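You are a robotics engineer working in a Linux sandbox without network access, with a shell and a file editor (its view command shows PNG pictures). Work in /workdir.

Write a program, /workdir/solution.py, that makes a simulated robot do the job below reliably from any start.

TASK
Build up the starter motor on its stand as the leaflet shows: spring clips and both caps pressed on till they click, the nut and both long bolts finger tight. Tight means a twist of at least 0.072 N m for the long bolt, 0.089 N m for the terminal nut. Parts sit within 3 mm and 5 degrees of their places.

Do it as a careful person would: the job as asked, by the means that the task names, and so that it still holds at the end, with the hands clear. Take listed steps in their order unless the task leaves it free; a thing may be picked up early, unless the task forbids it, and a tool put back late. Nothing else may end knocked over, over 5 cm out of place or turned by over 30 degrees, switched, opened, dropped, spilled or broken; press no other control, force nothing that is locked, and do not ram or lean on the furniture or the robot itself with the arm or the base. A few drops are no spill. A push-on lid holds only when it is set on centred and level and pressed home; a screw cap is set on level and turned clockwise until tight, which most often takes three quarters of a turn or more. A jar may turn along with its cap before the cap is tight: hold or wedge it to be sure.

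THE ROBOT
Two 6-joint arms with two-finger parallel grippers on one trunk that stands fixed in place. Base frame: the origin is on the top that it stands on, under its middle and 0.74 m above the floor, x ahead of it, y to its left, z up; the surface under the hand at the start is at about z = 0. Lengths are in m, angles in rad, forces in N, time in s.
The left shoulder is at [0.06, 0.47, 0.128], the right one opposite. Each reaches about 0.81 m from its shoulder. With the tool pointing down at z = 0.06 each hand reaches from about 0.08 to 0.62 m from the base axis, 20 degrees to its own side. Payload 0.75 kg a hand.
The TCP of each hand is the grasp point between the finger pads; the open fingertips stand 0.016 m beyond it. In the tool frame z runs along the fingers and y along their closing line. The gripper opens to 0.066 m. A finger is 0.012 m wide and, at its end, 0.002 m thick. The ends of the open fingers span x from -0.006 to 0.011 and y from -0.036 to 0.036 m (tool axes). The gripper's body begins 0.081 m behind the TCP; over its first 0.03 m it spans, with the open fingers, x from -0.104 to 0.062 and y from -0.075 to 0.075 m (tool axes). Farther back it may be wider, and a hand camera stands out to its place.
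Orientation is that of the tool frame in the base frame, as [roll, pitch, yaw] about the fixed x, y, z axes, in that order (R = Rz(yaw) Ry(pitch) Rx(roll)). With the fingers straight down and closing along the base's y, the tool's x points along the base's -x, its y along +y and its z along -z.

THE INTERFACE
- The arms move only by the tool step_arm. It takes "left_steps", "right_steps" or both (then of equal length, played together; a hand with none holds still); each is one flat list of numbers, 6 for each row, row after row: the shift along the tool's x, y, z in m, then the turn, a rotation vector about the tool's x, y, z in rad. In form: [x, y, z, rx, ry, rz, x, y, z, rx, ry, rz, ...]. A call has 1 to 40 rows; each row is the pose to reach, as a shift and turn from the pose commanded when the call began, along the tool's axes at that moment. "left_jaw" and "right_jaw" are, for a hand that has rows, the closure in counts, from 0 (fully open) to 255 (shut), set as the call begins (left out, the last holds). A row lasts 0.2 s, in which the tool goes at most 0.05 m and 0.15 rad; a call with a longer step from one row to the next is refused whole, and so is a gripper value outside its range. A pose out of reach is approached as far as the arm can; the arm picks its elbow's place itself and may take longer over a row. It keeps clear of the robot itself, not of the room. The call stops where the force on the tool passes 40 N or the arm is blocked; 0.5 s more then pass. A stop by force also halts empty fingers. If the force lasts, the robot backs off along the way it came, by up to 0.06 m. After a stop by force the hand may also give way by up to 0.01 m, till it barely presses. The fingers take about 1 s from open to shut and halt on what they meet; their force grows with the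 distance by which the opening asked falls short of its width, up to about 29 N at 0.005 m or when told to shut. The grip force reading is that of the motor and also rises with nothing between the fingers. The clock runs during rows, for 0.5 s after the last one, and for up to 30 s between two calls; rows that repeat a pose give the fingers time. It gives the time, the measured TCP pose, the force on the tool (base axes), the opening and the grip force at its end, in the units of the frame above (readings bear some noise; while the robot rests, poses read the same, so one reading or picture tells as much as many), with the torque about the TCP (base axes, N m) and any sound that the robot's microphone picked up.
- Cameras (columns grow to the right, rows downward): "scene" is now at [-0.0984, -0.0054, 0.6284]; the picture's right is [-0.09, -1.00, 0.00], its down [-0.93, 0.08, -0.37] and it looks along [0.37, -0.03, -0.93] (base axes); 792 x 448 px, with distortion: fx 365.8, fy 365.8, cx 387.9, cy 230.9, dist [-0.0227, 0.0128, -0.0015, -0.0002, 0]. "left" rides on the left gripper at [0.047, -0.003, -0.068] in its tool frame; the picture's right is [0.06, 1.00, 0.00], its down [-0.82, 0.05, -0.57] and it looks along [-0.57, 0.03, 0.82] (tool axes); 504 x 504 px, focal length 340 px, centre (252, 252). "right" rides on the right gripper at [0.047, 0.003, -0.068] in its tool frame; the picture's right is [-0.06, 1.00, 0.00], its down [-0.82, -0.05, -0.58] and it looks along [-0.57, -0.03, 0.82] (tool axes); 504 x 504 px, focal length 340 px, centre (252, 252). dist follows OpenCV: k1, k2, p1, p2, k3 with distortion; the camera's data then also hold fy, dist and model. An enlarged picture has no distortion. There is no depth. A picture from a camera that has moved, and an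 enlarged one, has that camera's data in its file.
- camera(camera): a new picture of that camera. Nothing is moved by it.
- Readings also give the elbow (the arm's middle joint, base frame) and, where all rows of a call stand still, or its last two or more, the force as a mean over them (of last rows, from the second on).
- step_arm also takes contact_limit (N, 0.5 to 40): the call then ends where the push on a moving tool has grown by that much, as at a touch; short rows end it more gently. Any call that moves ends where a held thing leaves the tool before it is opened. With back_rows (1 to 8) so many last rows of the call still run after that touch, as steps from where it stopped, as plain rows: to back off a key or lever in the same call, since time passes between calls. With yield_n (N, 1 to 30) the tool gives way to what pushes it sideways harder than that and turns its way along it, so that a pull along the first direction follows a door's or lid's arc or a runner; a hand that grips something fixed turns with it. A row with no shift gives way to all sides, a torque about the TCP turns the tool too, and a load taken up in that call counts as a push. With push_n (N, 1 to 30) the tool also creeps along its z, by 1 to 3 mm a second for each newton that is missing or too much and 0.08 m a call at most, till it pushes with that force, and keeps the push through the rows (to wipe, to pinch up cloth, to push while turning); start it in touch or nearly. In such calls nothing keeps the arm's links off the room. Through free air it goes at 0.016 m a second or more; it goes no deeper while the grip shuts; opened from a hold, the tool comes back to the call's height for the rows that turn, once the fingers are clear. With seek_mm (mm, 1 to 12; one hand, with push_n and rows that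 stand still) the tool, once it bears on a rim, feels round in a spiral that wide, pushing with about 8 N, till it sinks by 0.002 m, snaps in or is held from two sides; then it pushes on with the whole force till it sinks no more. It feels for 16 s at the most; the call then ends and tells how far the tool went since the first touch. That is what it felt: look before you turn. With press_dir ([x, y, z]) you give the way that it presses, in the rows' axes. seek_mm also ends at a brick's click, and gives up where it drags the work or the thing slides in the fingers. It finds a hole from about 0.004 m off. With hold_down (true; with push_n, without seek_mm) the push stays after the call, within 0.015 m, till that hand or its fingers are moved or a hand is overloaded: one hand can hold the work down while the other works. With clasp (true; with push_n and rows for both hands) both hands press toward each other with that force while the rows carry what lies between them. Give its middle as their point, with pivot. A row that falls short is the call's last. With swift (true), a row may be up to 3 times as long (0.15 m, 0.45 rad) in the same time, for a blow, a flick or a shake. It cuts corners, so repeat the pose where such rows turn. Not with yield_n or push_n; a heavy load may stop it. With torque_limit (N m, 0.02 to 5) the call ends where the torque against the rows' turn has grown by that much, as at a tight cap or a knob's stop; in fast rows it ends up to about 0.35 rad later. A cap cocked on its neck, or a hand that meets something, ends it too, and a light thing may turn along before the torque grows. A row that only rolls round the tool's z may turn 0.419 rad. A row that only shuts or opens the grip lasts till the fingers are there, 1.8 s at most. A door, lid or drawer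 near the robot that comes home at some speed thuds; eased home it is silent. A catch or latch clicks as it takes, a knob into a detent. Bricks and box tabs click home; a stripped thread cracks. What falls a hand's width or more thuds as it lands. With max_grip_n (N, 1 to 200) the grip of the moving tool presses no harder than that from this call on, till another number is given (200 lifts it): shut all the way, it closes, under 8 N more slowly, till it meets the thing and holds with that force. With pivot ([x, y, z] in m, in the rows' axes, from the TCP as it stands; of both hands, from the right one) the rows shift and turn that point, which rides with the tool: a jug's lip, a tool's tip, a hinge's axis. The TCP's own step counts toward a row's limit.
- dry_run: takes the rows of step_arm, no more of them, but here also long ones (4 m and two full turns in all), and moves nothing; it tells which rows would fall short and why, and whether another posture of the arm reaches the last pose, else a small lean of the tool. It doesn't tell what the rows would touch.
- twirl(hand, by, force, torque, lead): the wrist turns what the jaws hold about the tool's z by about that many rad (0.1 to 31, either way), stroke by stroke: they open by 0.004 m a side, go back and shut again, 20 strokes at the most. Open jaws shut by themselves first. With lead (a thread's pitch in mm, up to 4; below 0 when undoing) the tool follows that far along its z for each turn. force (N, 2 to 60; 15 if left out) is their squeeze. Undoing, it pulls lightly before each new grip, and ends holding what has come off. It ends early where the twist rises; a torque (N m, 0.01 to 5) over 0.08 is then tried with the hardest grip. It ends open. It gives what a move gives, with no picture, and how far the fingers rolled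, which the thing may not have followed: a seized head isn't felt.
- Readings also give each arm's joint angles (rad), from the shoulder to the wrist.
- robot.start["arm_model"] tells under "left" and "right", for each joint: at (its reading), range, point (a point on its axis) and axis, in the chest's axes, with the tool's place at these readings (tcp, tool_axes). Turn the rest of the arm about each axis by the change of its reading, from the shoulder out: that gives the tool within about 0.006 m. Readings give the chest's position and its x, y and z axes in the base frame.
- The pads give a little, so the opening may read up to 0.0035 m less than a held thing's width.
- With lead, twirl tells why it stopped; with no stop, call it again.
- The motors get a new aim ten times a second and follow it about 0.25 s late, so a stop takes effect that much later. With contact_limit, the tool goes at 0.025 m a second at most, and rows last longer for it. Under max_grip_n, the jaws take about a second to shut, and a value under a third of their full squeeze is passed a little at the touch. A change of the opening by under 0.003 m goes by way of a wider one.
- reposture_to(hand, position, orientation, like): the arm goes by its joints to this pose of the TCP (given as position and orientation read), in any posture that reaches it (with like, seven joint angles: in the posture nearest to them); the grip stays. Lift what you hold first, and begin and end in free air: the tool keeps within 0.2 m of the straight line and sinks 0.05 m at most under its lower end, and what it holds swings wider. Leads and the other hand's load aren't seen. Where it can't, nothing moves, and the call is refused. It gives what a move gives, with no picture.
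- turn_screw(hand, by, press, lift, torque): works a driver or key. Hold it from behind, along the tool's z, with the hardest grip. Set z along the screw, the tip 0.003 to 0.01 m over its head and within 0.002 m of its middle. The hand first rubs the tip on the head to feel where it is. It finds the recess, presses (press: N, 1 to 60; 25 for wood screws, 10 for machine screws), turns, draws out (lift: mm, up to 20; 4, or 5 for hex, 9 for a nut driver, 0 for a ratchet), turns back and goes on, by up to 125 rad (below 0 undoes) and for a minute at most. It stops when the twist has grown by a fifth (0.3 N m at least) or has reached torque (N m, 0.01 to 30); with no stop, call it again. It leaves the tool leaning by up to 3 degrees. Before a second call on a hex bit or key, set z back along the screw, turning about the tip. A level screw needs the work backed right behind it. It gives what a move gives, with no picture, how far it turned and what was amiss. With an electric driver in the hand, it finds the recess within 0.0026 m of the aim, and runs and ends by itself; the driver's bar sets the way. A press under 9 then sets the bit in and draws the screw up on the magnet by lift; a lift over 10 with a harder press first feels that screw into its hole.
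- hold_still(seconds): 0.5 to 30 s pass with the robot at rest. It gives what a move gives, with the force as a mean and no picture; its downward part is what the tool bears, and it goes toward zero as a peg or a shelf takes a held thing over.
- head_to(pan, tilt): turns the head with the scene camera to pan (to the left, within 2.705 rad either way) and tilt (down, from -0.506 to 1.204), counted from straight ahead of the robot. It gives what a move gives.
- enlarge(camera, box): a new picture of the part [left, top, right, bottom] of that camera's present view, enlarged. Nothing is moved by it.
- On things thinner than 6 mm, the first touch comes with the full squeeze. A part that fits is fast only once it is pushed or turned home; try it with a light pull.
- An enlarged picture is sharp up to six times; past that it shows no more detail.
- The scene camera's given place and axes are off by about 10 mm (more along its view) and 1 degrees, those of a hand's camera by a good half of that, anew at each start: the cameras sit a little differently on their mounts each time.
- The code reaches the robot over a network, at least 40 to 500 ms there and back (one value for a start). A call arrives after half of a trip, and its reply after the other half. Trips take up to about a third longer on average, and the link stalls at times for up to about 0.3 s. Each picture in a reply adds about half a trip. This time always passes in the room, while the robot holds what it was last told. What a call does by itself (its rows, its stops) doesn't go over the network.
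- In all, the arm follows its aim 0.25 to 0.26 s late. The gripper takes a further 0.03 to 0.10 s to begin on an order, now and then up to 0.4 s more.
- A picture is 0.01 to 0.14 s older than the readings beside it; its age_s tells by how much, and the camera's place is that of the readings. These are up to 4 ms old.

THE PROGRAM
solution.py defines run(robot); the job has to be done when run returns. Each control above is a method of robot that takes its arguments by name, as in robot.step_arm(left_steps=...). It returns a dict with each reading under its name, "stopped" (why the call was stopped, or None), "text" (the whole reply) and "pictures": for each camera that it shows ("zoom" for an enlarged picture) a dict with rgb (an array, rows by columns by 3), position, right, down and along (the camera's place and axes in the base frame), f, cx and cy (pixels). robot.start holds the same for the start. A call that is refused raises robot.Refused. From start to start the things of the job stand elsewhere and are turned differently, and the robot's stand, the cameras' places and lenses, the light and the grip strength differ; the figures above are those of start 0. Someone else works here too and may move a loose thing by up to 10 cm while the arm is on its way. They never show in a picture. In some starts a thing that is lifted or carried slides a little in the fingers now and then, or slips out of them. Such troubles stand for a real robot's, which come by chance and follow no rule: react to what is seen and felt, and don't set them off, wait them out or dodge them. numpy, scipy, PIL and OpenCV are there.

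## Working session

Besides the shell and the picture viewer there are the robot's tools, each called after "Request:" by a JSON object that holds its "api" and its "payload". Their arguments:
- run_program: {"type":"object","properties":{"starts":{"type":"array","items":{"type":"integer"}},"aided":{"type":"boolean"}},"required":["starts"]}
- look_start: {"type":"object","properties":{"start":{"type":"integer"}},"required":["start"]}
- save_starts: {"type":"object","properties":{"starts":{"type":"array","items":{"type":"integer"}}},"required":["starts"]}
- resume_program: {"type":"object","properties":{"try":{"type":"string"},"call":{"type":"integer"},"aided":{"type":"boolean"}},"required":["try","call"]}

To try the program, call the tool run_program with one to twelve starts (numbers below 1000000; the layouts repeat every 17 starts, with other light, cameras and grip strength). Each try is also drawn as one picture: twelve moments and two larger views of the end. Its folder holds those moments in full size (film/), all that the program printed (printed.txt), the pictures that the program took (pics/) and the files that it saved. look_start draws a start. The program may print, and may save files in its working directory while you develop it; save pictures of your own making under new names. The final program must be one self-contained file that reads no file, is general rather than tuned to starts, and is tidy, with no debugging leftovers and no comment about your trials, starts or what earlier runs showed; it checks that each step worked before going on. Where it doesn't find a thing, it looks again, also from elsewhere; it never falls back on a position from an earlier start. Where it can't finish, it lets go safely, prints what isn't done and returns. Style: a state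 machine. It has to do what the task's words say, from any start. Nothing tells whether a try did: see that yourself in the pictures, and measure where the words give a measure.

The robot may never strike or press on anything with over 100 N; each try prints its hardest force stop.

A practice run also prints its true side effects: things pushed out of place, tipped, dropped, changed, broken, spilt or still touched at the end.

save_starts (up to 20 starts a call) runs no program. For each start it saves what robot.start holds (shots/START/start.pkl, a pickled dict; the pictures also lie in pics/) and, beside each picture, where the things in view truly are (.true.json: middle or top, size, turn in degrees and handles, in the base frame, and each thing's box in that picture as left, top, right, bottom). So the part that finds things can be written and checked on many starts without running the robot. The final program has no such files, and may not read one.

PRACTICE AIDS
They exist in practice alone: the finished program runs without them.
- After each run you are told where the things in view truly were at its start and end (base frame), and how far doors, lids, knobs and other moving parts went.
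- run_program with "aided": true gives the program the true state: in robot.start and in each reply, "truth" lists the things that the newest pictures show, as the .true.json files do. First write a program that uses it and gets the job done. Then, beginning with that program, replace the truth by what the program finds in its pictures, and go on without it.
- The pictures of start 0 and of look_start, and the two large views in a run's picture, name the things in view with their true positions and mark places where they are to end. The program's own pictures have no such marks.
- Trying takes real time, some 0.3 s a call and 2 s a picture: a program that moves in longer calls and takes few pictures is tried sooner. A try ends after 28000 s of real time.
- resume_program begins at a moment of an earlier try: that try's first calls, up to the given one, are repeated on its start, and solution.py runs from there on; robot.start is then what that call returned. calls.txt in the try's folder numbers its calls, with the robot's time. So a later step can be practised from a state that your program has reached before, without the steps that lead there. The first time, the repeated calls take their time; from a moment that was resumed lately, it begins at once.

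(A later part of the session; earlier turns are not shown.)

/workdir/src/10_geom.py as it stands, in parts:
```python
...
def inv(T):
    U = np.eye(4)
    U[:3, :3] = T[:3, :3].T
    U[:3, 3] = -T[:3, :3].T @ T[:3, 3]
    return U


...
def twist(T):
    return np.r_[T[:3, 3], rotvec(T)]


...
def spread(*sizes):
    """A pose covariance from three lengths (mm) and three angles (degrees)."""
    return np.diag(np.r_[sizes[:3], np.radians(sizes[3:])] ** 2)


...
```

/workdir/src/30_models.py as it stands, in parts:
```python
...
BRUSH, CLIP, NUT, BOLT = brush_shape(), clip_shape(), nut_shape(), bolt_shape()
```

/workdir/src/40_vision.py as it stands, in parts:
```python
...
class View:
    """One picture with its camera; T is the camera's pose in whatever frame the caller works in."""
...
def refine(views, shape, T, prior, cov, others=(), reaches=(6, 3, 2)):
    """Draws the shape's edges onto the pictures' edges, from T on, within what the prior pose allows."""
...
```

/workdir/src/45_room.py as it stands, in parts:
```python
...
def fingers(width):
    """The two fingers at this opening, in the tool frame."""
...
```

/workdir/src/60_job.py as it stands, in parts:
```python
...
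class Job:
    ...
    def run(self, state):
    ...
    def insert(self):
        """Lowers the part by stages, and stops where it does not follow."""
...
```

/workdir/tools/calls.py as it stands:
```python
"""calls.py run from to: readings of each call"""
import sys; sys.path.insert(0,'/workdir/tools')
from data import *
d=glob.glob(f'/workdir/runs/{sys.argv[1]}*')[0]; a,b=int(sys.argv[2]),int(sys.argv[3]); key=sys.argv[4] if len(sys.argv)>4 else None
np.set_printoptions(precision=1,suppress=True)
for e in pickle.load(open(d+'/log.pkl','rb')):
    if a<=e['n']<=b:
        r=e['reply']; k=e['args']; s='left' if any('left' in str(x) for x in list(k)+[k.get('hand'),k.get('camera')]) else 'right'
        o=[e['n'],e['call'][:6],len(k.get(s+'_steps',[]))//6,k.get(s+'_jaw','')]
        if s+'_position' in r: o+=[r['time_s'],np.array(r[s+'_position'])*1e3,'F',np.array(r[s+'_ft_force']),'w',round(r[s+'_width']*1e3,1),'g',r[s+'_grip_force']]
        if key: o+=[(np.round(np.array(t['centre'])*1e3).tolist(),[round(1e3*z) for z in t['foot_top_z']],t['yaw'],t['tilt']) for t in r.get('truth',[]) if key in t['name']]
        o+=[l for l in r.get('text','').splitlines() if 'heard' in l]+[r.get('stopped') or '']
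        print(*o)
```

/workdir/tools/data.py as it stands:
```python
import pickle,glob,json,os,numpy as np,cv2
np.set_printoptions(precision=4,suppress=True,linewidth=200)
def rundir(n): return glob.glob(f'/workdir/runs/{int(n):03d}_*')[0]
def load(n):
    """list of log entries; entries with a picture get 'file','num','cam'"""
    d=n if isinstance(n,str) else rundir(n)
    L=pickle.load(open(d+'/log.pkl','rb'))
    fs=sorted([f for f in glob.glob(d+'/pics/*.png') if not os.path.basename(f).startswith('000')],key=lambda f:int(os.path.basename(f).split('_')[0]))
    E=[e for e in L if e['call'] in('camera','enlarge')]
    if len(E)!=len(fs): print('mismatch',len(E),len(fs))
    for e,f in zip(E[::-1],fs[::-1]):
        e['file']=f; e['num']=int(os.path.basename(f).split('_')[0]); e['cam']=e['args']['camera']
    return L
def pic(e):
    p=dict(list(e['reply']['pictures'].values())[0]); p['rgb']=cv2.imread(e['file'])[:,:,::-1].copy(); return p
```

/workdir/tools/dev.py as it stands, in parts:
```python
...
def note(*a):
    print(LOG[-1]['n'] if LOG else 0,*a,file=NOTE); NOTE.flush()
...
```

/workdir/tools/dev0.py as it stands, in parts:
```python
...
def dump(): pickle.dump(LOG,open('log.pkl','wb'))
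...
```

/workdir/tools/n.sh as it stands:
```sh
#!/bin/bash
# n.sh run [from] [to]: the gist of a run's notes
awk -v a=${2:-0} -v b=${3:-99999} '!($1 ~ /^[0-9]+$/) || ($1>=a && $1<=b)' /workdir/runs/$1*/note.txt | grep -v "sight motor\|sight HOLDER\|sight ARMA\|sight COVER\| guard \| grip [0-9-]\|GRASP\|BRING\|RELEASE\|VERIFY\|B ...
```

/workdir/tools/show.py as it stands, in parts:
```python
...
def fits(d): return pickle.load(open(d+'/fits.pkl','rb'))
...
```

```bash
cd /workdir && awk '$1>=586 && $1<=660' runs/028_start35/note.txt | cut -c1-230 | grep -v "sight\|held\|lies"; awk '$1>=683 && $1<=705' runs/028_start47/note.txt | cut -c1-230 | grep -v "sight\|held\|lies"
```

```text
587   inspected 0.6 201 [ -1.3  -0.2  -0.3   2.1  -2.7 177.5]
587   inspected 0.4 256 [-1.4 -0.8  3.5 -5.4  4.5 -4.1]
587 [1070s] BOOK 
587 [1070s] CHOOSE brush
587 [1070s] PLAN 
588   guard right hand would fall short: row 7, 8 (row 7: the arm would meet the robot's body; short by 0.037 m and 0.0 rad; no clear posture reaches the last pose from here; it does with the tool turned by [-0.122, -0.209, 0.105]
589   guard right hand would fall short: row 7, 8 (row 7: the arm would meet the robot's body; short by 0.038 m and 0.0 rad; no clear posture reaches the last pose from here)
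590   guard every row is in reach
590   grips -17.3 right 34.4 66.0 False
590 [1070s] APPROACH 
592   part [ 0.1 -0.5 -0.1  0.  -0.   0.4] [ -67.7 -375.    -0.1] 72 TRUE er brush [ -69.5 -375. ] z[0, 16] yaw -108.0 tilt 0
592 [1076s] GRASP 
595   lowered [-0.4 -1.5 -0.1]
596   grasped 16.4
596   trouble the fingers missed the brush
596 [1082s] RECOVER 
600 [1087s] SURVEY 
604   survey ['spring clip', 'spring clip']
604 [1089s] CHOOSE brush
604 [1089s] PLAN 
606   guard right hand would fall short: row 7, 8 (row 7: the arm would meet the robot's body; short by 0.039 m and 0.0 rad; no clear posture reaches the last pose from here; it does with the tool turned by [-0.122, -0.209, 0.105]
607   guard right hand would fall short: row 7, 8 (row 7: the arm would meet the robot's body; short by 0.039 m and 0.0 rad; no clear posture reaches the last pose from here)
608   guard right hand would fall short: row 7, 8 (row 7: the arm would meet the robot's body; short by 0.036 m and 0.0 rad; another posture of the arm reaches the last pose)
609   guard right hand would fall short: row 7, 8 (row 7: the arm would meet the robot's body; short by 0.04 m and 0.0 rad; no clear posture reaches the last pose from here)
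610   guard every row is in reach
610   grips -19.5 right 22.9 66.0 False
610 [1099s] APPROACH 
612   part [-0.  -0.   0.   0.   0.  -1.1] [ -68.7 -374.8    0. ] 71 TRUE er brush [ -70.5 -375. ] z[0, 16] yaw -108.0 tilt 0
612 [1103s] GRASP 
615   lowered [-0.4  0.2  0.1]
616   grasped 17.6
616   trouble the fingers missed the brush
616 [1108s] RECOVER 
620 [1111s] SURVEY 
624   survey ['spring clip', 'spring clip']
624 [1113s] CHOOSE brush
624 [1113s] PLAN 
626   guard right hand would fall short: row 7, 8 (row 7: the arm would meet the robot's body; short by 0.039 m and 0.0 rad; no clear posture reaches the last pose from here; it does with the tool turned by [-0.262, -0.401, 0.209]
627   guard right hand would fall short: row 7, 8 (row 7: the arm would meet the robot's body; short by 0.039 m and 0.0 rad; no clear posture reaches the last pose from here)
628   guard every row is in reach
628   grips -20.0 right 34.4 66.0 False
628 [1126s] APPROACH 
629   said: right hand out of reach, approached as far as the arm can: row 8 (row 8: the arm would meet the robot's body; short by 0.004 m and 0.0 rad)
630   trouble the right arm stopped short: out of reach
630 [1129s] RECOVER 
634 [1132s] SURVEY 
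638   survey ['spring clip', 'spring clip']
638 [1134s] CHOOSE brush
638 [1134s] PLAN 
639   guard right hand would fall short: row 7, 8 (row 7: the arm would meet the robot's body; short by 0.039 m and 0.0 rad; no clear posture reaches the last pose from here; it does with the tool turned by [-0.262, -0.401, 0.209]
640   guard every row is in reach
640   grips -17.9 right 22.9 66.0 False
640 [1134s] APPROACH 
642   part [ 0.7 -0.  -0.   0.  -0.   1.8] [ -68.8 -374.1   -0. ] 71 TRUE er brush [ -70.5 -375. ] z[0, 16] yaw -109.0 tilt 0
642 [1147s] GRASP 
645   lowered [ 0.5  0.1 -0. ]
646   grasped 7.0
647 [1155s] SET_DOWN 
648   guard every row is in reach
648   landing [ 145.2 -250.9   25. ] 22.9 0.3
652   lowered [-1.1 -0.9 -0.7]
656 [1171s] PLAN 
657   guard every row is in reach
657   grips 13.5 right 0.0 28 True
657 [1171s] APPROACH 
659   part [-0.7  0.4  0.  -0.   0.  -0.3] [ -43.8 -265.2    0. ] 60 TRUE er brush [ -45.5 -265. ] z[0, 16] yaw -120.0 tilt 0
659 [1174s] GRASP 
683   guard every row is in reach
683   grips 5.3 right 11.5 36 False
683 [1342s] APPROACH 
685   part [-0.7  2.  -0.  -0.   0.   1. ] [ -28.3 -383.2   -0. ] 62 TRUE ing clip [ -28.5 -384. ] z[0, 24] yaw -118.0 tilt 0
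685 [1345s] GRASP 
688   said: right hand out of reach, approached as far as the arm can: row 2 (row 2: the arm would meet the robot's body; short by 0.006 m and 0.0 rad)
689   trouble the right arm stopped short: out of reach
689 [1352s] RECOVER 
693 [1356s] SURVEY 
697   survey []
697 [1358s] CHOOSE spring clip
697 [1358s] PLAN 
699   guard every row is in reach
699   grips 2.5 right 11.5 36 False
699 [1373s] APPROACH 
701   part [-0.6  2.  -0.   0.   0.   0.5] [ -28.3 -383.2   -0. ] 62 TRUE ing clip [ -28.5 -384. ] z[0, 24] yaw -118.0 tilt 0
701 [1376s] GRASP 
704   lowered [ 0.1  0.7 -0.2]
705   grasped 15.5
```

```bash
cd /workdir && sed -n 1,58p src/30_models.py; python tools/show.py 028_start35 592 597 612 617 642 --raw --cols 3
```

```text
# ---------------------------------------------------------------- the motor and its parts
# Each part's frame lies under its middle as it stands. The stand's frame lies on the table under the
# motor's axis, with the solenoid toward -y.

EARS, BIG_STUD, SMALL_STUD = ((43.2, 0), (-43.2, 0)), (0, -62.2), (0, -83.3)
BOX_TURNS = np.radians((45, 135, -135, -45))


def stand_shape():
    s = Shape(2.5)
    s.box(-70.1, 70.1, -115.2, 75.2, 0, 3.9, "t")
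    for at in ((-57.2, -102.3), (57.2, -102.3), (-57.2, 62.2), (57.2, 62.2)):
        s.turned([(6.2, 6)], fill=[(4, 6, 10)], at=at)
    s.turned([(37.05, 81.3), (33, 81.3), (32, 80.2), (28, 77.3), (28, 69.3), (20.7, 62.1)],
             [(37.05, 77.3, 81.3, 32), (37.05, 53, 77.3, 28)], [(28, 43, 53)])
    for at in EARS:
        s.turned([(5.7, 81.4)], [(7.3, 65, 81)], at=at)
    for at in ((-36.5, 36.1), (-44.5, -36.3), (35.7, 36.1)):
        s.turned([(9.3, 50.6)], fill=[(9.3, 43, 50.6)], at=at)
    s.prism([(-43, 42), (-52, -40), (0, -32), (40, 0), (42, 42)], 43, 49, "")
    s.turned([(19.7, 140)], [(19.7, 123, 139), (20.9, 83, 123)], [(22, 53, 78)], at=(0, -71.2))
    s.turned([(3, 161.7)], [(3.75, 146, 160.7)], [(7, 141, 144)], at=BIG_STUD)
    return s.turned([(3, 150.6)], [(3.85, 141, 149.6)], at=SMALL_STUD)


def feet_shape():
    """The robot's own feet: that of the head's pole, and the plates under the arms."""
    s = Shape(3).turned([(49.3, 44)], fill=[(19, 44, 600)])
    for side in (1, -1):
        s.outline([(x, side * y, 10) for x, y in ((162, 500), (162, 428), (102, 368), (18, 368), (-20, 406))])
    return s


def rack_shape():
    s = Shape(3)
    s.box(-31.6, 31.6, -74.2, 74.2, 0, 53.5)
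    return s


def holder_shape():
    s = Shape(1.5).turned([(35, 7.2), (31.1, 8.1), (14, 8.1)], fill=[(35, 4, 8, 14)])
    for at in EARS:
        s.turned([(8, 8), (3.8, 7.1)], fill=[(8, 4, 7.9, 3.8)], at=at)
    s.turned([(9.05, 7.1), (4.95, 7.1)], fill=[(9, 4, 7, 5)], at=BIG_STUD)
    s.box(-6.3, 6.3, -45.4, -37.2, 4, 8, "t")
    s.box(-5.5, 5.5, -54, -34, 4, 7, "")
    for turn in BOX_TURNS:
        s.box(15, 28.5, 4.5, 5.9, 8, 16, "", turn)
        s.box(15, 28.5, -5.9, -4.5, 8, 16, "", turn)
        s.box(27.1, 28.5, -4.5, 4.5, 8, 16, "", turn)
        s.outline(apply(flat(0, 0, 16, turn), [(15, 5.25, 0), (27.8, 5.25, 0), (27.8, -5.25, 0), (15, -5.25, 0)]))
    return s


def cover_shape():
    s = Shape(1.5).turned([(35.5, 0.4), (35.5, 30.5), (34, 32), (11, 32), (11, 44.7), (9.8, 46), (5.35, 46)],
```

View /tmp/a.png

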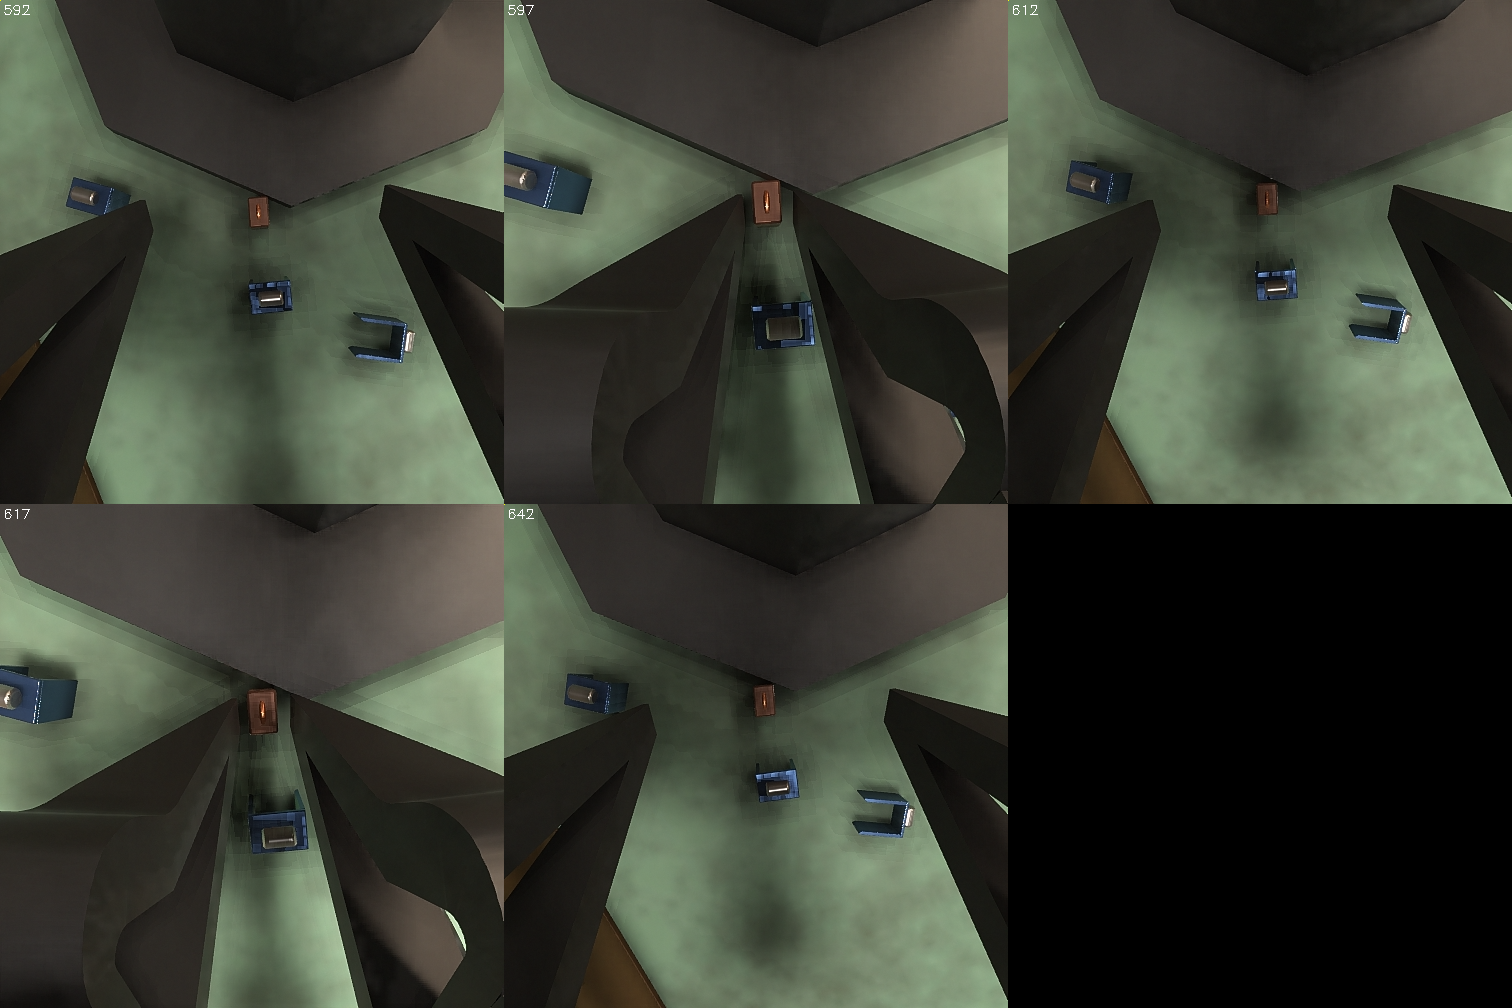

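```bash
cd /workdir && awk '$1>=958 && $1<=984' runs/028_start47/note.txt | cut -c1-230 | grep -v "sight\|held\|lies"; python tools/calls.py 028_start47 962 966 | cut -c1-250; grep -n "does not click" runs/028_start46/note.txt; tools/n.sh 028_start46 760 860 | cut -c1-200
```

```text
959   guard every row is in reach
959   grips 3.6 right 43.0 35 False
959 [1858s] APPROACH 
961   part [ 1.1  0.4 -0.3 -0.1 -0.9  0. ] [-156.5 -236.3    6.4] -115 TRUE inal cap [-161.5 -244. ] z[-2, 17] yaw 156.0 tilt 90
961 [1863s] GRASP 
964   lowered [ 1.  -0.5 -0.9]
965 STOPPED step_arm stopped in row 1 (right hand): the force on the tool passed its limit at 50 N (the readings are from after the stop); the commanded pose is now the measured one
966   trouble the right arm stopped short: stopped in row 1 (right hand): the force on the tool passed its limit at 50 N (the readings are from after the stop); the commanded pose is now the measured one
966 [1871s] RECOVER 
970 [1875s] SURVEY 
974   survey ['red cap']
974 [1879s] CHOOSE red cap
974 [1879s] PLAN 
976   guard every row is in reach
976   grips -0.7 right 37.2 35 False
976 [1885s] APPROACH 
978   part [ 1.1  0.2 -0.3 -2.1 -0.9  0. ] [-154.2 -238.     6.4] -115 TRUE inal cap [-159.5 -246. ] z[-2, 17] yaw 156.0 tilt 90
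978 [1889s] GRASP 
981   lowered [ 0. -0. -1.]
982   grasped 14.0
983 [1897s] SET_DOWN 
984   guard every row is in reach
984   landing [ 114.4 -230.2   16.9] 43.5 9.2
962 step_a 5  1865.9 [  24.8 -252.6   26.2] F [-3.  -0.1  5.4] w 34.5 g 0.1 
963 step_a 3  1867.3 [  26.  -252.6   18.9] F [-2.5 -0.7  5.9] w 34.5 g 0.1 
964 step_a 3  1868.7 [  25.3 -252.    15.2] F [-0.9 -9.7 20.7] w 35.5 g 2.1 
965 step_a 1 255 1869.7 [  27.  -252.6   15.4] F [ 1.   2.6 -0.5] w 13.9 g 32.8 stopped in row 1 (right hand): the force on the tool passed its limit at 50 N (the readings are from after the stop); the commanded pose is now the measured one
966 repost 0  1870.7 [  26.9 -252.9   15.1] F [ 7.7 -1.6  2.3] w 30.7 g 0.1 
903:837   trouble the spring clip does not click

760 grips 13.5 right 0.0 36 True
762 lies 1/-173:0.65x223 91/87:0.35x237 91/177:0.27x258 90/-1:0.39x230 91/177:0.39x228 179/-10:0.39x226 1/-177:0.65x223 | sight CLIP 0.63 222 [0. -0.2 -0.2 0.2 -0. 10.6] | part [2.2 0.5 -0. -0. -0. 13
765 lowered [1.1 0.3 0.5]
766 grasped 15.3
768 held CLIP 0.63 129 [0.2 -0.1 1. -0. -0.9 0.3] | hold 1.8 [0.2 -0.1 0.8 -0. -0.8 0.2]
770 held CLIP 0.62 124 [0.2 -0.1 -0.4 -0.6 -0.6 -0. ] | hold 2.5 [0.5 -0.2 0.3 -0.5 -1.1 0.1] | align [-2.5 4. -17.6] [-1.9 0.7 1.2]
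772 held CLIP 0.6 121 [1.1 -0. -0.3 -0. -2.5 -0.2] | hold 14.6 [1.3 -0.2 0.1 -0.4 -3. -0. ] | align [1.1 -0.2 0. ] [-1.3 -1.5 0.3]
774 held CLIP 0.62 112 [0.8 -0. 0.1 -0.1 -2.7 0.1] | hold 30.4 [2.5 -0.2 0.2 -0.5 -6.5 0.1] | align [2.3 0.3 0.7] [-2.5 -2.6 -0. ]
778 entry [0.3 0.2 2. ]
779 stage 12.5 [-0. 0.3 -0.5]
780 stage 8.0 [1.7 0.1 -3.3]
781 pushed 8.0 [0.6 0.6 1.5]
782 stage 3.5 [-0.4 0.7 1. ] | [1529s] PRESS
783 pressed 5 [199.6 -9.5 172.8] 14.9 0
784 pressed 8 [199.6 -9.8 172.7] 14.9 0
785 pressed 11 [199.8 -9.9 172.5] 14.9 0
786 pressed 14 [200. -10.2 172.6] 14.9 0
788 held CLIP 0.56 89 [0.6 -0.1 -0.4 0.2 -0.9 0. ] | hold 40.1 [3.1 -0.2 -0. -0.3 -7.7 0.2] | unclicked -1.0
792 sight CLIP 0.41 186 [-2.7 -0.2 -0.1 -0.8 -0.6 1.4] | verify felt [0.5 -0.9 -0.9 3. -3.2 179.5] seen [1.6 -1.4 2.2 -0.2 1.8 -179.1] TRUE er brush [13.5 -15. ] z[149, 165] yaw 135.0 tilt 0 | [1542s]
796 lowered [-0.4 0.5 -3. ]
798 pressed 5 [196.1 -6.8 189. ] 0.0 0
799 pressed 8 [196.1 -6.9 189. ] 0.0 0
800 pressed 11 [195.9 -7.5 188.8] 0.0 0
801 pressed 14 [195.8 -7.9 188.8] 0.0 0
802 pressed 18 [195.6 -8.3 188.9] 0.0 0
807 lowered [0.5 -0. -2.6]
809 pressed 5 [196.3 17.4 189.3] 0.0 0
810 pressed 8 [196.3 17.2 189.1] 0.0 0
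811 pressed 11 [196.2 17.1 189.3] 0.0 0
812 pressed 14 [196.1 16.9 189.3] 0.0 0
813 pressed 18 [196.1 16.7 189.2] 0.0 0
819 lowered [0.4 0.4 0.2]
821 pressed 5 [172. 17.4 189.1] 0.0 0
822 pressed 8 [172.1 17.3 189.1] 0.0 0
823 pressed 11 [172.1 17.1 189.1] 0.0 0
824 pressed 14 [171.9 17. 189. ] 0.0 0
825 pressed 18 [171.9 16.7 188.9] 0.0 0
830 lowered [-0.4 -0.6 -0.5]
832 pressed 5 [172.6 -6.1 189.2] 0.0 0
833 pressed 8 [172.6 -6.3 189.2] 0.0 0
834 pressed 11 [172.5 -6.5 189.2] 0.0 0
835 pressed 14 [172.6 -6.6 189.5] 0.0 0
836 pressed 18 [172.6 -6.8 189.5] 0.0 0
837 trouble the spring clip does not click | [1632s] RECOVER
841 [1636s] INSPECT
845 inspected 0.5 452 [3.6 -0.5 0.1 0.4 2.2 -0.4] | inspected 0.5 453 [3.7 -0.6 0.1 0.4 2.1 -0.5] | [1645s] PLAN
846 grips 4.8 right 2.3 36 True
848 sight CLIP 0.56 172 [0.8 0.6 -0.9 0.4 -3.1 0.7] | part [0.6 0.6 -0.3 0.4 -2.9 0.7] [17.5 -17.1 148.5] -45 TRUE ing clip [16.5 -18. ] z[149, 173] yaw -45.0 tilt 0
851 lowered [0.4 0.4 0.2]
852 grasped 15.2
854 held CLIP 0.72 137 [-0.3 -0.3 1.1 0. -1.6 -0.3] | hold 4.1 [-0.2 -0.3 0.8 0. -1.4 -0.3]
856 held CLIP 0.59 134 [0. 0. -0.8 -0.5 0.5 0. ] | hold 1.1 [-0.2 -0.3 -0.1 -0.3 -0.6 -0.1] | align [0. 0. -4.6] [0.4 1. -0.1]
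858 entry [0.1 0.5 0.5]
859 stage 12.5 [-0. 1. 0.8]
860 stage 8.0 [0.2 0.1 -0.6]
```

```bash
cd /workdir && python tools/show.py 028_start46 768 770 772 774 788 856 --only CLIP --cols 3 --sc 4 --crop 400; awk '$1>=768 && $1<=788' runs/028_start46/note.txt | grep "held\|hold"
```

```text
768     held CLIP 0.63 129 [ 0.2 -0.1  1.  -0.  -0.9  0.3] ± [0.4 0.1 0.6 0.4 0.5]
768   hold 1.8 [ 0.2 -0.1  0.8 -0.  -0.8  0.2]
770     held CLIP 0.62 124 [ 0.2 -0.1 -0.4 -0.6 -0.6 -0. ] ± [0.4 0.1 0.6 0.4 0.6]
770   hold 2.5 [ 0.5 -0.2  0.3 -0.5 -1.1  0.1]
772     held CLIP 0.6 121 [ 1.1 -0.  -0.3 -0.  -2.5 -0.2] ± [0.4 0.1 0.7 0.4 0.7]
772   hold 14.6 [ 1.3 -0.2  0.1 -0.4 -3.  -0. ]
774     held CLIP 0.62 112 [ 0.8 -0.   0.1 -0.1 -2.7  0.1] ± [0.4 0.1 0.7 0.4 0.7]
774   hold 30.4 [ 2.5 -0.2  0.2 -0.5 -6.5  0.1]
788     held CLIP 0.56 89 [ 0.6 -0.1 -0.4  0.2 -0.9  0. ] ± [0.4 0.2 0.8 0.5 0.8]
788   hold 40.1 [ 3.1 -0.2 -0.  -0.3 -7.7  0.2]
```

View /tmp/a.png

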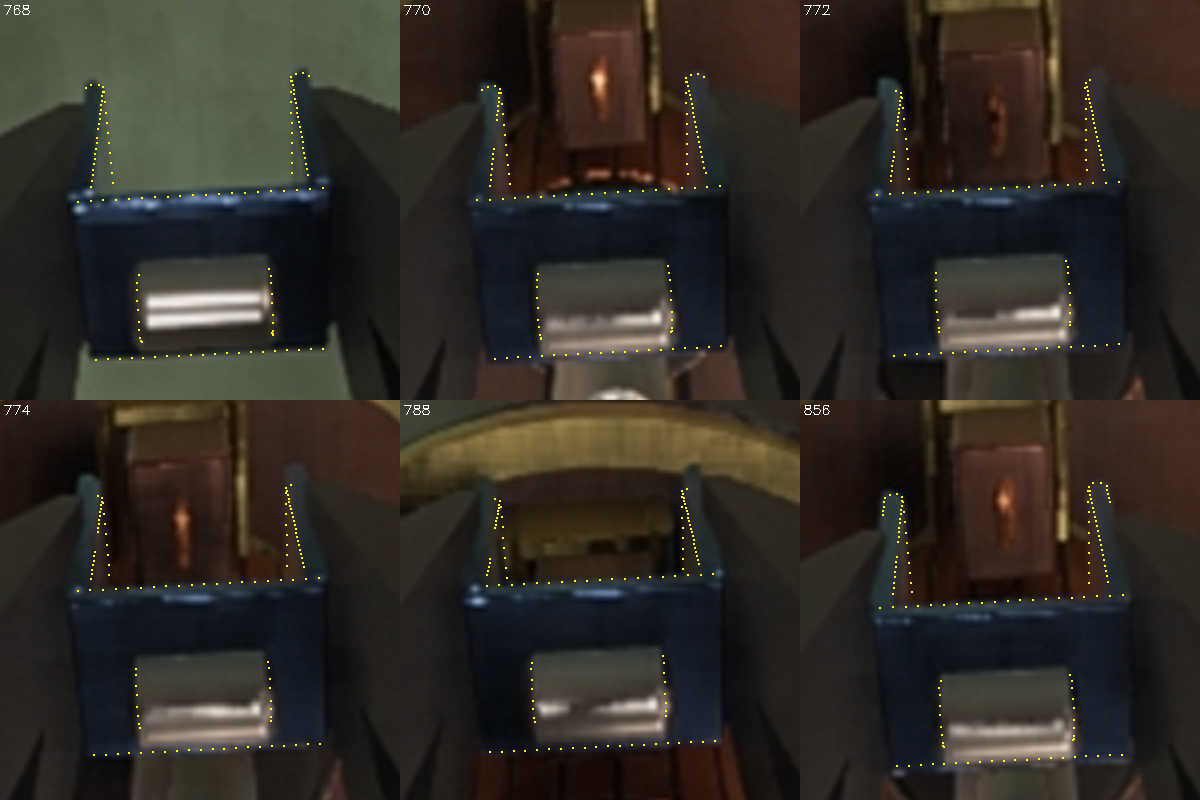

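```bash
cd /workdir && cat > tools/held_ev.py <<'E'
import sys; sys.path.insert(0,'/workdir/tools')
from lib import *
import re
out=[]
for r in sys.argv[2:]:
  for d in sorted(glob.glob(f'/workdir/runs/{r}*')):
    L={e['n']:e for e in load(d)}; F=[f for f in pickle.load(open(d+'/fits.pkl','rb')) if f['what']=='held']
    notes=open(d+'/note.txt').read(); G=[int(m) for m in re.findall(r'^(\d+)   grasped',notes,re.M)]; M=[int(m) for m in re.findall(r'^(\d+)   (?:stage|pressed)',notes,re.M)]
    first=None
    for f in F:
        if f['n'] not in L or 'file' not in L[f['n']] or f['fit']['seen'] is None: continue
        g=max([x for x in G if x<f['n']],default=0)
        if first is None or first[0]!=g: first=(g,f); continue
        p=first[1]; v=View(pic(L[f['n']]),f['cam']); shape=globals()[f['name']]; others=[(fingers(o),U,g) for o,U,g in f['others']]
        T=f['cam']@inv(p['cam'])@p['fit']['T']
        s=refine([v],shape,T,T,spread(0.1,0.1,0.1,0.1,0.1,0.1),others,(2,)); b=refine([v],shape,f['fit']['T'],f['fit']['T'],spread(0.1,0.1,0.1,0.1,0.1,0.1),others,(2,))
        t=twist(inv(T)@f['fit']['T'])
        out.append((d[-11:],f['n'],f['name'],s.score,b.score,p['fit']['score'],np.r_[t[:3],np.degrees(t[3:])],any(p['n']<m<f['n'] for m in M)))
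pickle.dump(out,open(f'/tmp/he{sys.argv[1]}.pkl','wb'))
E
(OMP_NUM_THREADS=1 python tools/held_ev.py 0 028_start35 028_start46 025 & OMP_NUM_THREADS=1 python tools/held_ev.py 1 028_start47 028_start50 020 021 023 024; wait)
python - <<'E'
import pickle,numpy as np
np.set_printoptions(precision=1,suppress=True)
O=pickle.load(open('/tmp/he0.pkl','rb'))+pickle.load(open('/tmp/he1.pkl','rb'))
print(len(O))
for k in sorted({o[2] for o in O}):
    X=np.array([o[6] for o in O if o[2]==k and not o[7]]); g=np.array([o[4]-o[3] for o in O if o[2]==k and not o[7]])
    print(k,len(X),'rms',np.sqrt((X**2).mean(0)).round(1),'gain',np.percentile(g,[50,90,100]).round(3).tolist())
for o in O:
    if np.hypot(*o[6][:2])>1.0 or o[4]-o[3]>0.04: print(*o[:3],f'still {o[3]:.2f} best {o[4]:.2f} first {o[5]:.2f}',o[6],'touched'*o[7])
E
```

```text
Traceback (most recent call last):
  File "/workdir/tools/held_ev.py", line 7, in <module>
    L={e['n']:e for e in load(d)}; F=[f for f in pickle.load(open(d+'/fits.pkl','rb')) if f['what']=='held']
                         ~~~~^^^
  File "/workdir/tools/data.py", line 7, in load
    L=pickle.load(open(d+'/log.pkl','rb'))
                  ~~~~^^^^^^^^^^^^^^^^^^^
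FileNotFoundError: [Errno 2] No such file or directory: '/workdir/runs/021_start17/log.pkl'
Traceback (most recent call last):
  File "<stdin>", line 3, in <module>
FileNotFoundError: [Errno 2] No such file or directory: '/tmp/he1.pkl'
```

```bash
cd /workdir && OMP_NUM_THREADS=1 python tools/held_ev.py 1 028_start47 028_start50 020 023 024
cat > /tmp/he.py <<'E'
import pickle,numpy as np
np.set_printoptions(precision=1,suppress=True)
O=pickle.load(open('/tmp/he0.pkl','rb'))+pickle.load(open('/tmp/he1.pkl','rb'))
print(len(O))
for k in sorted({o[2] for o in O}):
    X=np.array([o[6] for o in O if o[2]==k and not o[7]]); g=np.array([o[4]-o[3] for o in O if o[2]==k and not o[7]])
    print(k,len(X),'rms',np.sqrt((X**2).mean(0)).round(1),'gain',np.percentile(g,[50,90,100]).round(3).tolist())
for o in O:
    if not o[7] and (np.hypot(*o[6][:2])>1.0 or o[4]-o[3]>0.04): print(*o[:3],f'still {o[3]:.2f} best {o[4]:.2f} first {o[5]:.2f}',o[6],'touched'*o[7])
E
python /tmp/he.py
```

```text
196
ARMATURE 8 rms [0.4 0.4 0.3 0.2 0.1 0. ] gain [0.015, 0.024, 0.027]
BOLT 14 rms [0.5 0.5 0.7 0.3 0.3 0.3] gain [0.017, 0.039, 0.224]
BRUSH 47 rms [1.4 0.3 1.9 0.7 3.  0.4] gain [0.122, 0.264, 0.399]
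CLIP 43 rms [1.5 0.2 1.2 0.6 4.  0.5] gain [0.054, 0.146, 0.212]
COLLAR 8 rms [0.2 0.2 0.4 1.  0.7 0.1] gain [0.024, 0.031, 0.039]
COVER 6 rms [0.1 0.1 0.1 0.2 0.1 0. ] gain [0.005, 0.015, 0.023]
GREY_CAP 7 rms [0.1 0.2 0.3 1.  0.6 0. ] gain [0.023, 0.05, 0.054]
HOLDER 8 rms [0.  0.1 0.1 0.2 0.1 0.1] gain [0.003, 0.01, 0.011]
HOUSING 13 rms [5.6 3.1 5.4 1.9 5.  0.3] gain [0.018, 0.108, 0.179]
NUT 9 rms [0.5 0.8 1.3 2.4 1.4 0.6] gain [0.061, 0.203, 0.21]
PINION 10 rms [0.2 0.2 0.2 0.3 0.3 0. ] gain [0.016, 0.028, 0.029]
PLATE 9 rms [0.  0.  0.1 0.2 0.2 0. ] gain [0.003, 0.009, 0.009]
RED_CAP 6 rms [0.3 0.3 0.5 0.4 0.5 0. ] gain [0.018, 0.047, 0.068]
028_start35 406 NUT still 0.53 best 0.60 first 0.55 [-0.2  0.4  0.   2.   0.8  0.1] 
028_start35 496 BRUSH still 0.76 best 0.83 first 0.82 [ 0.1  0.8  0.5  2.   0.1 -0.4] 
028_start35 572 BRUSH still 0.39 best 0.79 first 0.83 [-1.1  0.2  0.7  0.1 -0.5 -0.1] 
028_start35 574 BRUSH still 0.45 best 0.79 first 0.83 [-1.2  0.2  0.9  0.3 -0.8 -0.4] 
028_start35 667 BRUSH still 0.52 best 0.67 first 0.81 [-1.3  0.2  2.4 -0.4 -4.5  0.3] 
028_start35 669 BRUSH still 0.56 best 0.72 first 0.81 [-2.5  0.5  4.8  1.1 -7.9 -0.3] 
028_start35 671 BRUSH still 0.58 best 0.75 first 0.81 [-2.6  0.5  4.9  0.7 -8.1 -0.2] 
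028_start35 716 CLIP still 0.58 best 0.59 first 0.70 [ 1.3  0.1 -1.9 -0.4  0.8  0.8] 
028_start35 783 CLIP still 0.48 best 0.55 first 0.73 [ 0.8 -0.  -1.  -0.1  0.6 -0.6] 
028_start35 785 CLIP still 0.51 best 0.57 first 0.73 [ 1.3  0.1 -2.3  0.1  1.2 -0.8] 
028_start35 908 BOLT still 0.72 best 0.76 first 0.80 [-0.4 -0.1 -0.   0.1  0.2  0.2] 
028_start35 990 BOLT still 0.58 best 0.80 first 0.80 [ 0.5 -0.9 -1.6 -0.2 -0.4 -0.2] 
028_start46 447 BRUSH still 0.69 best 0.77 first 0.75 [ 0.4  0.4  0.4  0.1 -0.8  0.2] 
028_start46 490 BRUSH still 0.54 best 0.67 first 0.77 [ 6.3  1.1  2.   2.6  2.1 -0.8] 
028_start46 492 BRUSH still 0.53 best 0.66 first 0.77 [-0.1  0.2 -0.9  0.2 -5.6  0.1] 
028_start46 494 BRUSH still 0.44 best 0.57 first 0.77 [-0.3  0.3 -1.7  2.2 -7.4  1.2] 
028_start46 533 BRUSH still 0.44 best 0.52 first 0.74 [-1.2 -0.2  2.3 -0.6 -3.6  0.5] 
028_start46 535 BRUSH still 0.58 best 0.77 first 0.74 [-2.4 -0.3  4.6 -0.4 -4.4  0.7] 
028_start46 557 BRUSH still 0.58 best 0.66 first 0.63 [ 1.   0.   1.6 -0.   0.4  0.1] 
028_start46 601 CLIP still 0.55 best 0.60 first 0.65 [-0.6  0.1 -0.6 -0.3 -0.2  0.2] 
028_start46 640 CLIP still 0.55 best 0.60 first 0.64 [ 1.7 -0.1 -0.7  0.1 -4.1 -0.6] 
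028_start46 694 CLIP still 0.53 best 0.58 first 0.74 [-0.5 -0.  -0.7 -0.   4.6 -0.1] 
028_start46 696 CLIP still 0.51 best 0.57 first 0.74 [-0.5 -0.  -0.5  0.1  4.4 -0. ] 
028_start46 772 CLIP still 0.57 best 0.62 first 0.63 [ 1.3 -0.1 -0.9 -0.5 -2.7 -0.3] 
028_start46 774 CLIP still 0.56 best 0.62 first 0.63 [ 2.  -0.  -0.8 -0.5 -4.8 -0.2] 
028_start46 856 CLIP still 0.54 best 0.58 first 0.72 [ 0.1  0.  -1.1 -0.5  0.7  0.1] 
028_start46 938 BOLT still 0.73 best 0.73 first 0.73 [-1.1  0.1 -0.6  0.1  0.8  0.4] 
028_start46 1148 GREY_CAP still 0.58 best 0.63 first 0.63 [ 0.2 -0.2  0.3 -1.  -0.9 -0. ] 
028_start47 442 BRUSH still 0.56 best 0.82 first 0.81 [ 0.  -0.2 -0.3 -1.2  2.5  0.7] 
028_start47 464 BRUSH still 0.62 best 0.71 first 0.77 [-0.3 -0.2 -0.   1.6  4.3  1.4] 
028_start47 490 BRUSH still 0.54 best 0.76 first 0.82 [-1.1 -0.7  2.  -0.7 -0.1  0.3] 
028_start47 541 BRUSH still 0.57 best 0.76 first 0.83 [-1.1 -0.2  2.  -0.1 -0.  -0.6] 
028_start47 543 BRUSH still 0.58 best 0.78 first 0.83 [-1.1  0.1  2.  -0.2  0.1 -0.2] 
028_start47 569 CLIP still 0.57 best 0.62 first 0.68 [ 0.3 -0.1  0.7 -0.3  0.8  1. ] 
028_start47 571 CLIP still 0.57 best 0.63 first 0.68 [ 0.4 -0.2  0.9 -0.4  1.   1.5] 
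028_start47 611 CLIP still 0.54 best 0.57 first 0.68 [ 1.2 -0.2 -0.4 -0.2 -2.3  0.4] 
028_start47 726 CLIP still 0.55 best 0.62 first 0.67 [ 0.7 -0.1 -0.6 -0.3 -1.4  0.8] 
028_start47 728 CLIP still 0.54 best 0.67 first 0.67 [ 1.2 -0.1 -0.4 -0.4 -3.   1. ] 
028_start47 730 CLIP still 0.56 best 0.65 first 0.67 [ 1.6 -0.1 -0.6 -0.3 -3.8  0.9] 
028_start47 1005 RED_CAP still 0.62 best 0.68 first 0.70 [ 0.6 -0.4  0.8 -0.1 -1.  -0. ] 
028_start50 490 BRUSH still 0.47 best 0.61 first 0.78 [ 1.2 -0.   2.6  0.5  2.3  0.2] 
028_start50 492 BRUSH still 0.44 best 0.61 first 0.78 [1.9 0.1 4.2 0.6 3.3 0.3] 
028_start50 514 BRUSH still 0.55 best 0.66 first 0.78 [-1.2 -0.3  1.8  0.1 -0.6 -0.3] 
028_start50 561 BRUSH still 0.58 best 0.64 first 0.80 [-0.7 -0.1  1.2  0.1  0.6 -0.4] 
028_start50 650 CLIP still 0.52 best 0.61 first 0.73 [ 0.4 -0.  -1.8  0.4  0.5  0.3] 
028_start50 652 CLIP still 0.52 best 0.62 first 0.73 [ 1.   0.  -1.4  0.4  0.6  0.5] 
028_start50 692 CLIP still 0.55 best 0.66 first 0.65 [ 2.2  0.   0.6  0.1 -9.3  0.6] 
028_start50 694 CLIP still 0.55 best 0.60 first 0.65 [  3.1  -0.1   0.1  -0.2 -10.7   0. ] 
028_start50 696 CLIP still 0.54 best 0.60 first 0.65 [  7.   -0.6  -4.1  -1.1 -14.7  -0.2] 
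028_start50 760 CLIP still 0.51 best 0.58 first 0.69 [ 0.5 -0.1 -1.8  0.3  0.5 -0.4] 
028_start50 762 CLIP still 0.54 best 0.62 first 0.69 [ 0.5 -0.1 -1.7  0.1  0.3 -0.3] 
020_start17 75 HOUSING still 0.18 best 0.36 first 0.59 [ 6.2 -0.9 -6.5 -1.  -6.4 -0. ] 
020_start17 77 HOUSING still 0.14 best 0.26 first 0.59 [ 19.  -11.3 -18.3  -6.8 -16.9   1.2] 
020_start17 180 NUT still 0.46 best 0.53 first 0.53 [-0.4  0.3  0.6  3.1  1.8  0.2] 
020_start17 182 NUT still 0.44 best 0.52 first 0.53 [-0.5  0.4  0.4  3.7  2.   0.5] 
020_start17 263 BRUSH still 0.40 best 0.76 first 0.78 [ 0.6 -0.3  0.6  0.2 -3.   0.2] 
020_start17 265 BRUSH still 0.45 best 0.73 first 0.78 [ 0.6  0.1  0.8  0.  -3.  -0. ] 
020_start17 283 BRUSH still 0.57 best 0.67 first 0.76 [-0.9  0.1  1.6  0.1  0.4 -0.3] 
020_start17 285 BRUSH still 0.46 best 0.51 first 0.76 [-1.5  0.3  3.   0.7  0.2 -0.6] 
020_start17 306 BRUSH still 0.34 best 0.61 first 0.68 [1.5 0.  2.4 0.3 1.2 0.1] 
020_start17 327 BRUSH still 0.45 best 0.60 first 0.77 [-0.4  0.5  0.8 -0.2  0.7 -0.4] 
020_start17 329 BRUSH still 0.40 best 0.66 first 0.77 [-0.9 -0.2  1.6 -0.4  1.2  0. ] 
020_start17 351 CLIP still 0.52 best 0.67 first 0.72 [ 2.  -0.1  0.4 -0.  -7.  -0.1] 
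020_start17 353 CLIP still 0.45 best 0.60 first 0.72 [ 2.5 -0.3 -0.1 -0.6 -6.7 -0.7] 
020_start17 456 CLIP still 0.58 best 0.70 first 0.68 [ 0.   0.2 -0.9 -2.9 -0.7  0.3] 
020_start17 480 CLIP still 0.43 best 0.52 first 0.76 [-1.   0.4 -2.1  0.6 -0.   0.3] 
020_start21 78 HOUSING still 0.53 best 0.58 first 0.51 [ 0.6  0.4  0.3  0.2 -0.5 -0. ] 
020_start21 186 NUT still 0.37 best 0.58 first 0.61 [ 0.9  1.6 -2.5  3.3 -1.5 -0.9] 
020_start21 188 NUT still 0.38 best 0.59 first 0.61 [ 0.9  1.6 -2.6  3.2 -1.5 -1.1] 
020_start21 250 BRUSH still 0.71 best 0.83 first 0.75 [ 0.3 -0.  -0.3  0.   0.6 -0. ] 
020_start21 293 BRUSH still 0.51 best 0.70 first 0.86 [-0.4 -0.1 -1.6 -0.2 -5.1 -0.2] 
020_start21 295 BRUSH still 0.51 best 0.72 first 0.86 [-0.2 -0.1 -1.  -0.3 -4.2 -0.6] 
020_start21 325 BRUSH still 0.66 best 0.74 first 0.76 [-0.4  0.1  1.   0.2  0.  -0.3] 
020_start21 327 BRUSH still 0.71 best 0.77 first 0.76 [-0.4  0.1  0.9  0.1  0.2 -0.1] 
020_start21 329 BRUSH still 0.68 best 0.78 first 0.76 [ 0.4  0.1 -1.7  0.8  5.  -0.2] 
020_start21 373 BRUSH still 0.46 best 0.59 first 0.82 [ 0.8 -0.2  1.4  0.   0.9  0.1] 
020_start21 375 BRUSH still 0.52 best 0.77 first 0.82 [ 0.9 -0.1  2.4  0.   2.1  0.1] 
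020_start21 440 CLIP still 0.45 best 0.66 first 0.76 [-0.3 -0.  -2.  -0.2  2.   0.2] 
020_start21 442 CLIP still 0.45 best 0.66 first 0.76 [-0.3 -0.1 -1.9 -0.3  2.1  0. ] 
020_start21 444 CLIP still 0.44 best 0.65 first 0.76 [-0.3 -0.  -1.8 -0.1  2.   0.1] 
020_start21 516 CLIP still 0.61 best 0.66 first 0.68 [ 0.1 -0.1 -0.5 -0.   1.2  0. ] 
020_start21 607 BOLT still 0.79 best 0.78 first 0.79 [-0.9 -1.5 -0.7 -1.   0.6  0.1] 
020_start21 794 GREY_CAP still 0.66 best 0.70 first 0.63 [-0.1 -0.1 -0.  -1.4 -0.8 -0. ] 
020_start21 796 GREY_CAP still 0.63 best 0.69 first 0.63 [-0.  -0.1 -0.  -1.6 -1.  -0. ] 
```

```bash
cd /workdir && cat tools/ck.py; python tools/show.py 028_start50 690 692 696 028_start35 665 667 671 028_start46 488 490 494 020_start17 349 351 353 --cols 6 --sc 3 --crop 260 --only CLIP; cp /tmp/a.png /tmp/b.png;  python tools/show.py 028_start35 665 667 671 028_start46 488 490 494 020_start17 261 263 265 028_start35 570 572 574 --cols 6 --sc 3.5 --crop 260 --only BRUSH;  python tools/show.py 028_start50 690 692 696  020_start17 349 351 353 --cols 6 --sc 2.8 --crop 260 --only CLIP 2>&1 >/dev/null; python - <<'E'
import cv2,numpy as np,subprocess
a=cv2.imread('/tmp/a.png')
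subprocess.run('python tools/show.py 028_start35 665 667 671 028_start46 488 490 494 020_start17 261 263 265 028_start35 570 572 574 --cols 6 --sc 3.5 --crop 260 --only BRUSH',shell=True)
cv2.imwrite('/tmp/a.png',np.vstack([a,cv2.imread('/tmp/a.png')]))
E
```

```text
"""load a checkpoint offline"""
import sys,os; sys.path.insert(0,'/workdir/tools')
from lib import *
import io,zlib
def job_at(run,n):
    d=glob.glob(f'/workdir/runs/{run}*')[0]; st,k,b=pickle.load(open(d+'/ck.pkl','rb'))[n]
    class Un(pickle.Unpickler):
        def persistent_load(s,p): return None if p[0]=='robot' else STEPS[p[1]] if p[0]=='step' else globals()[p[1]]
    return Un(io.BytesIO(zlib.decompress(b))).load()
```

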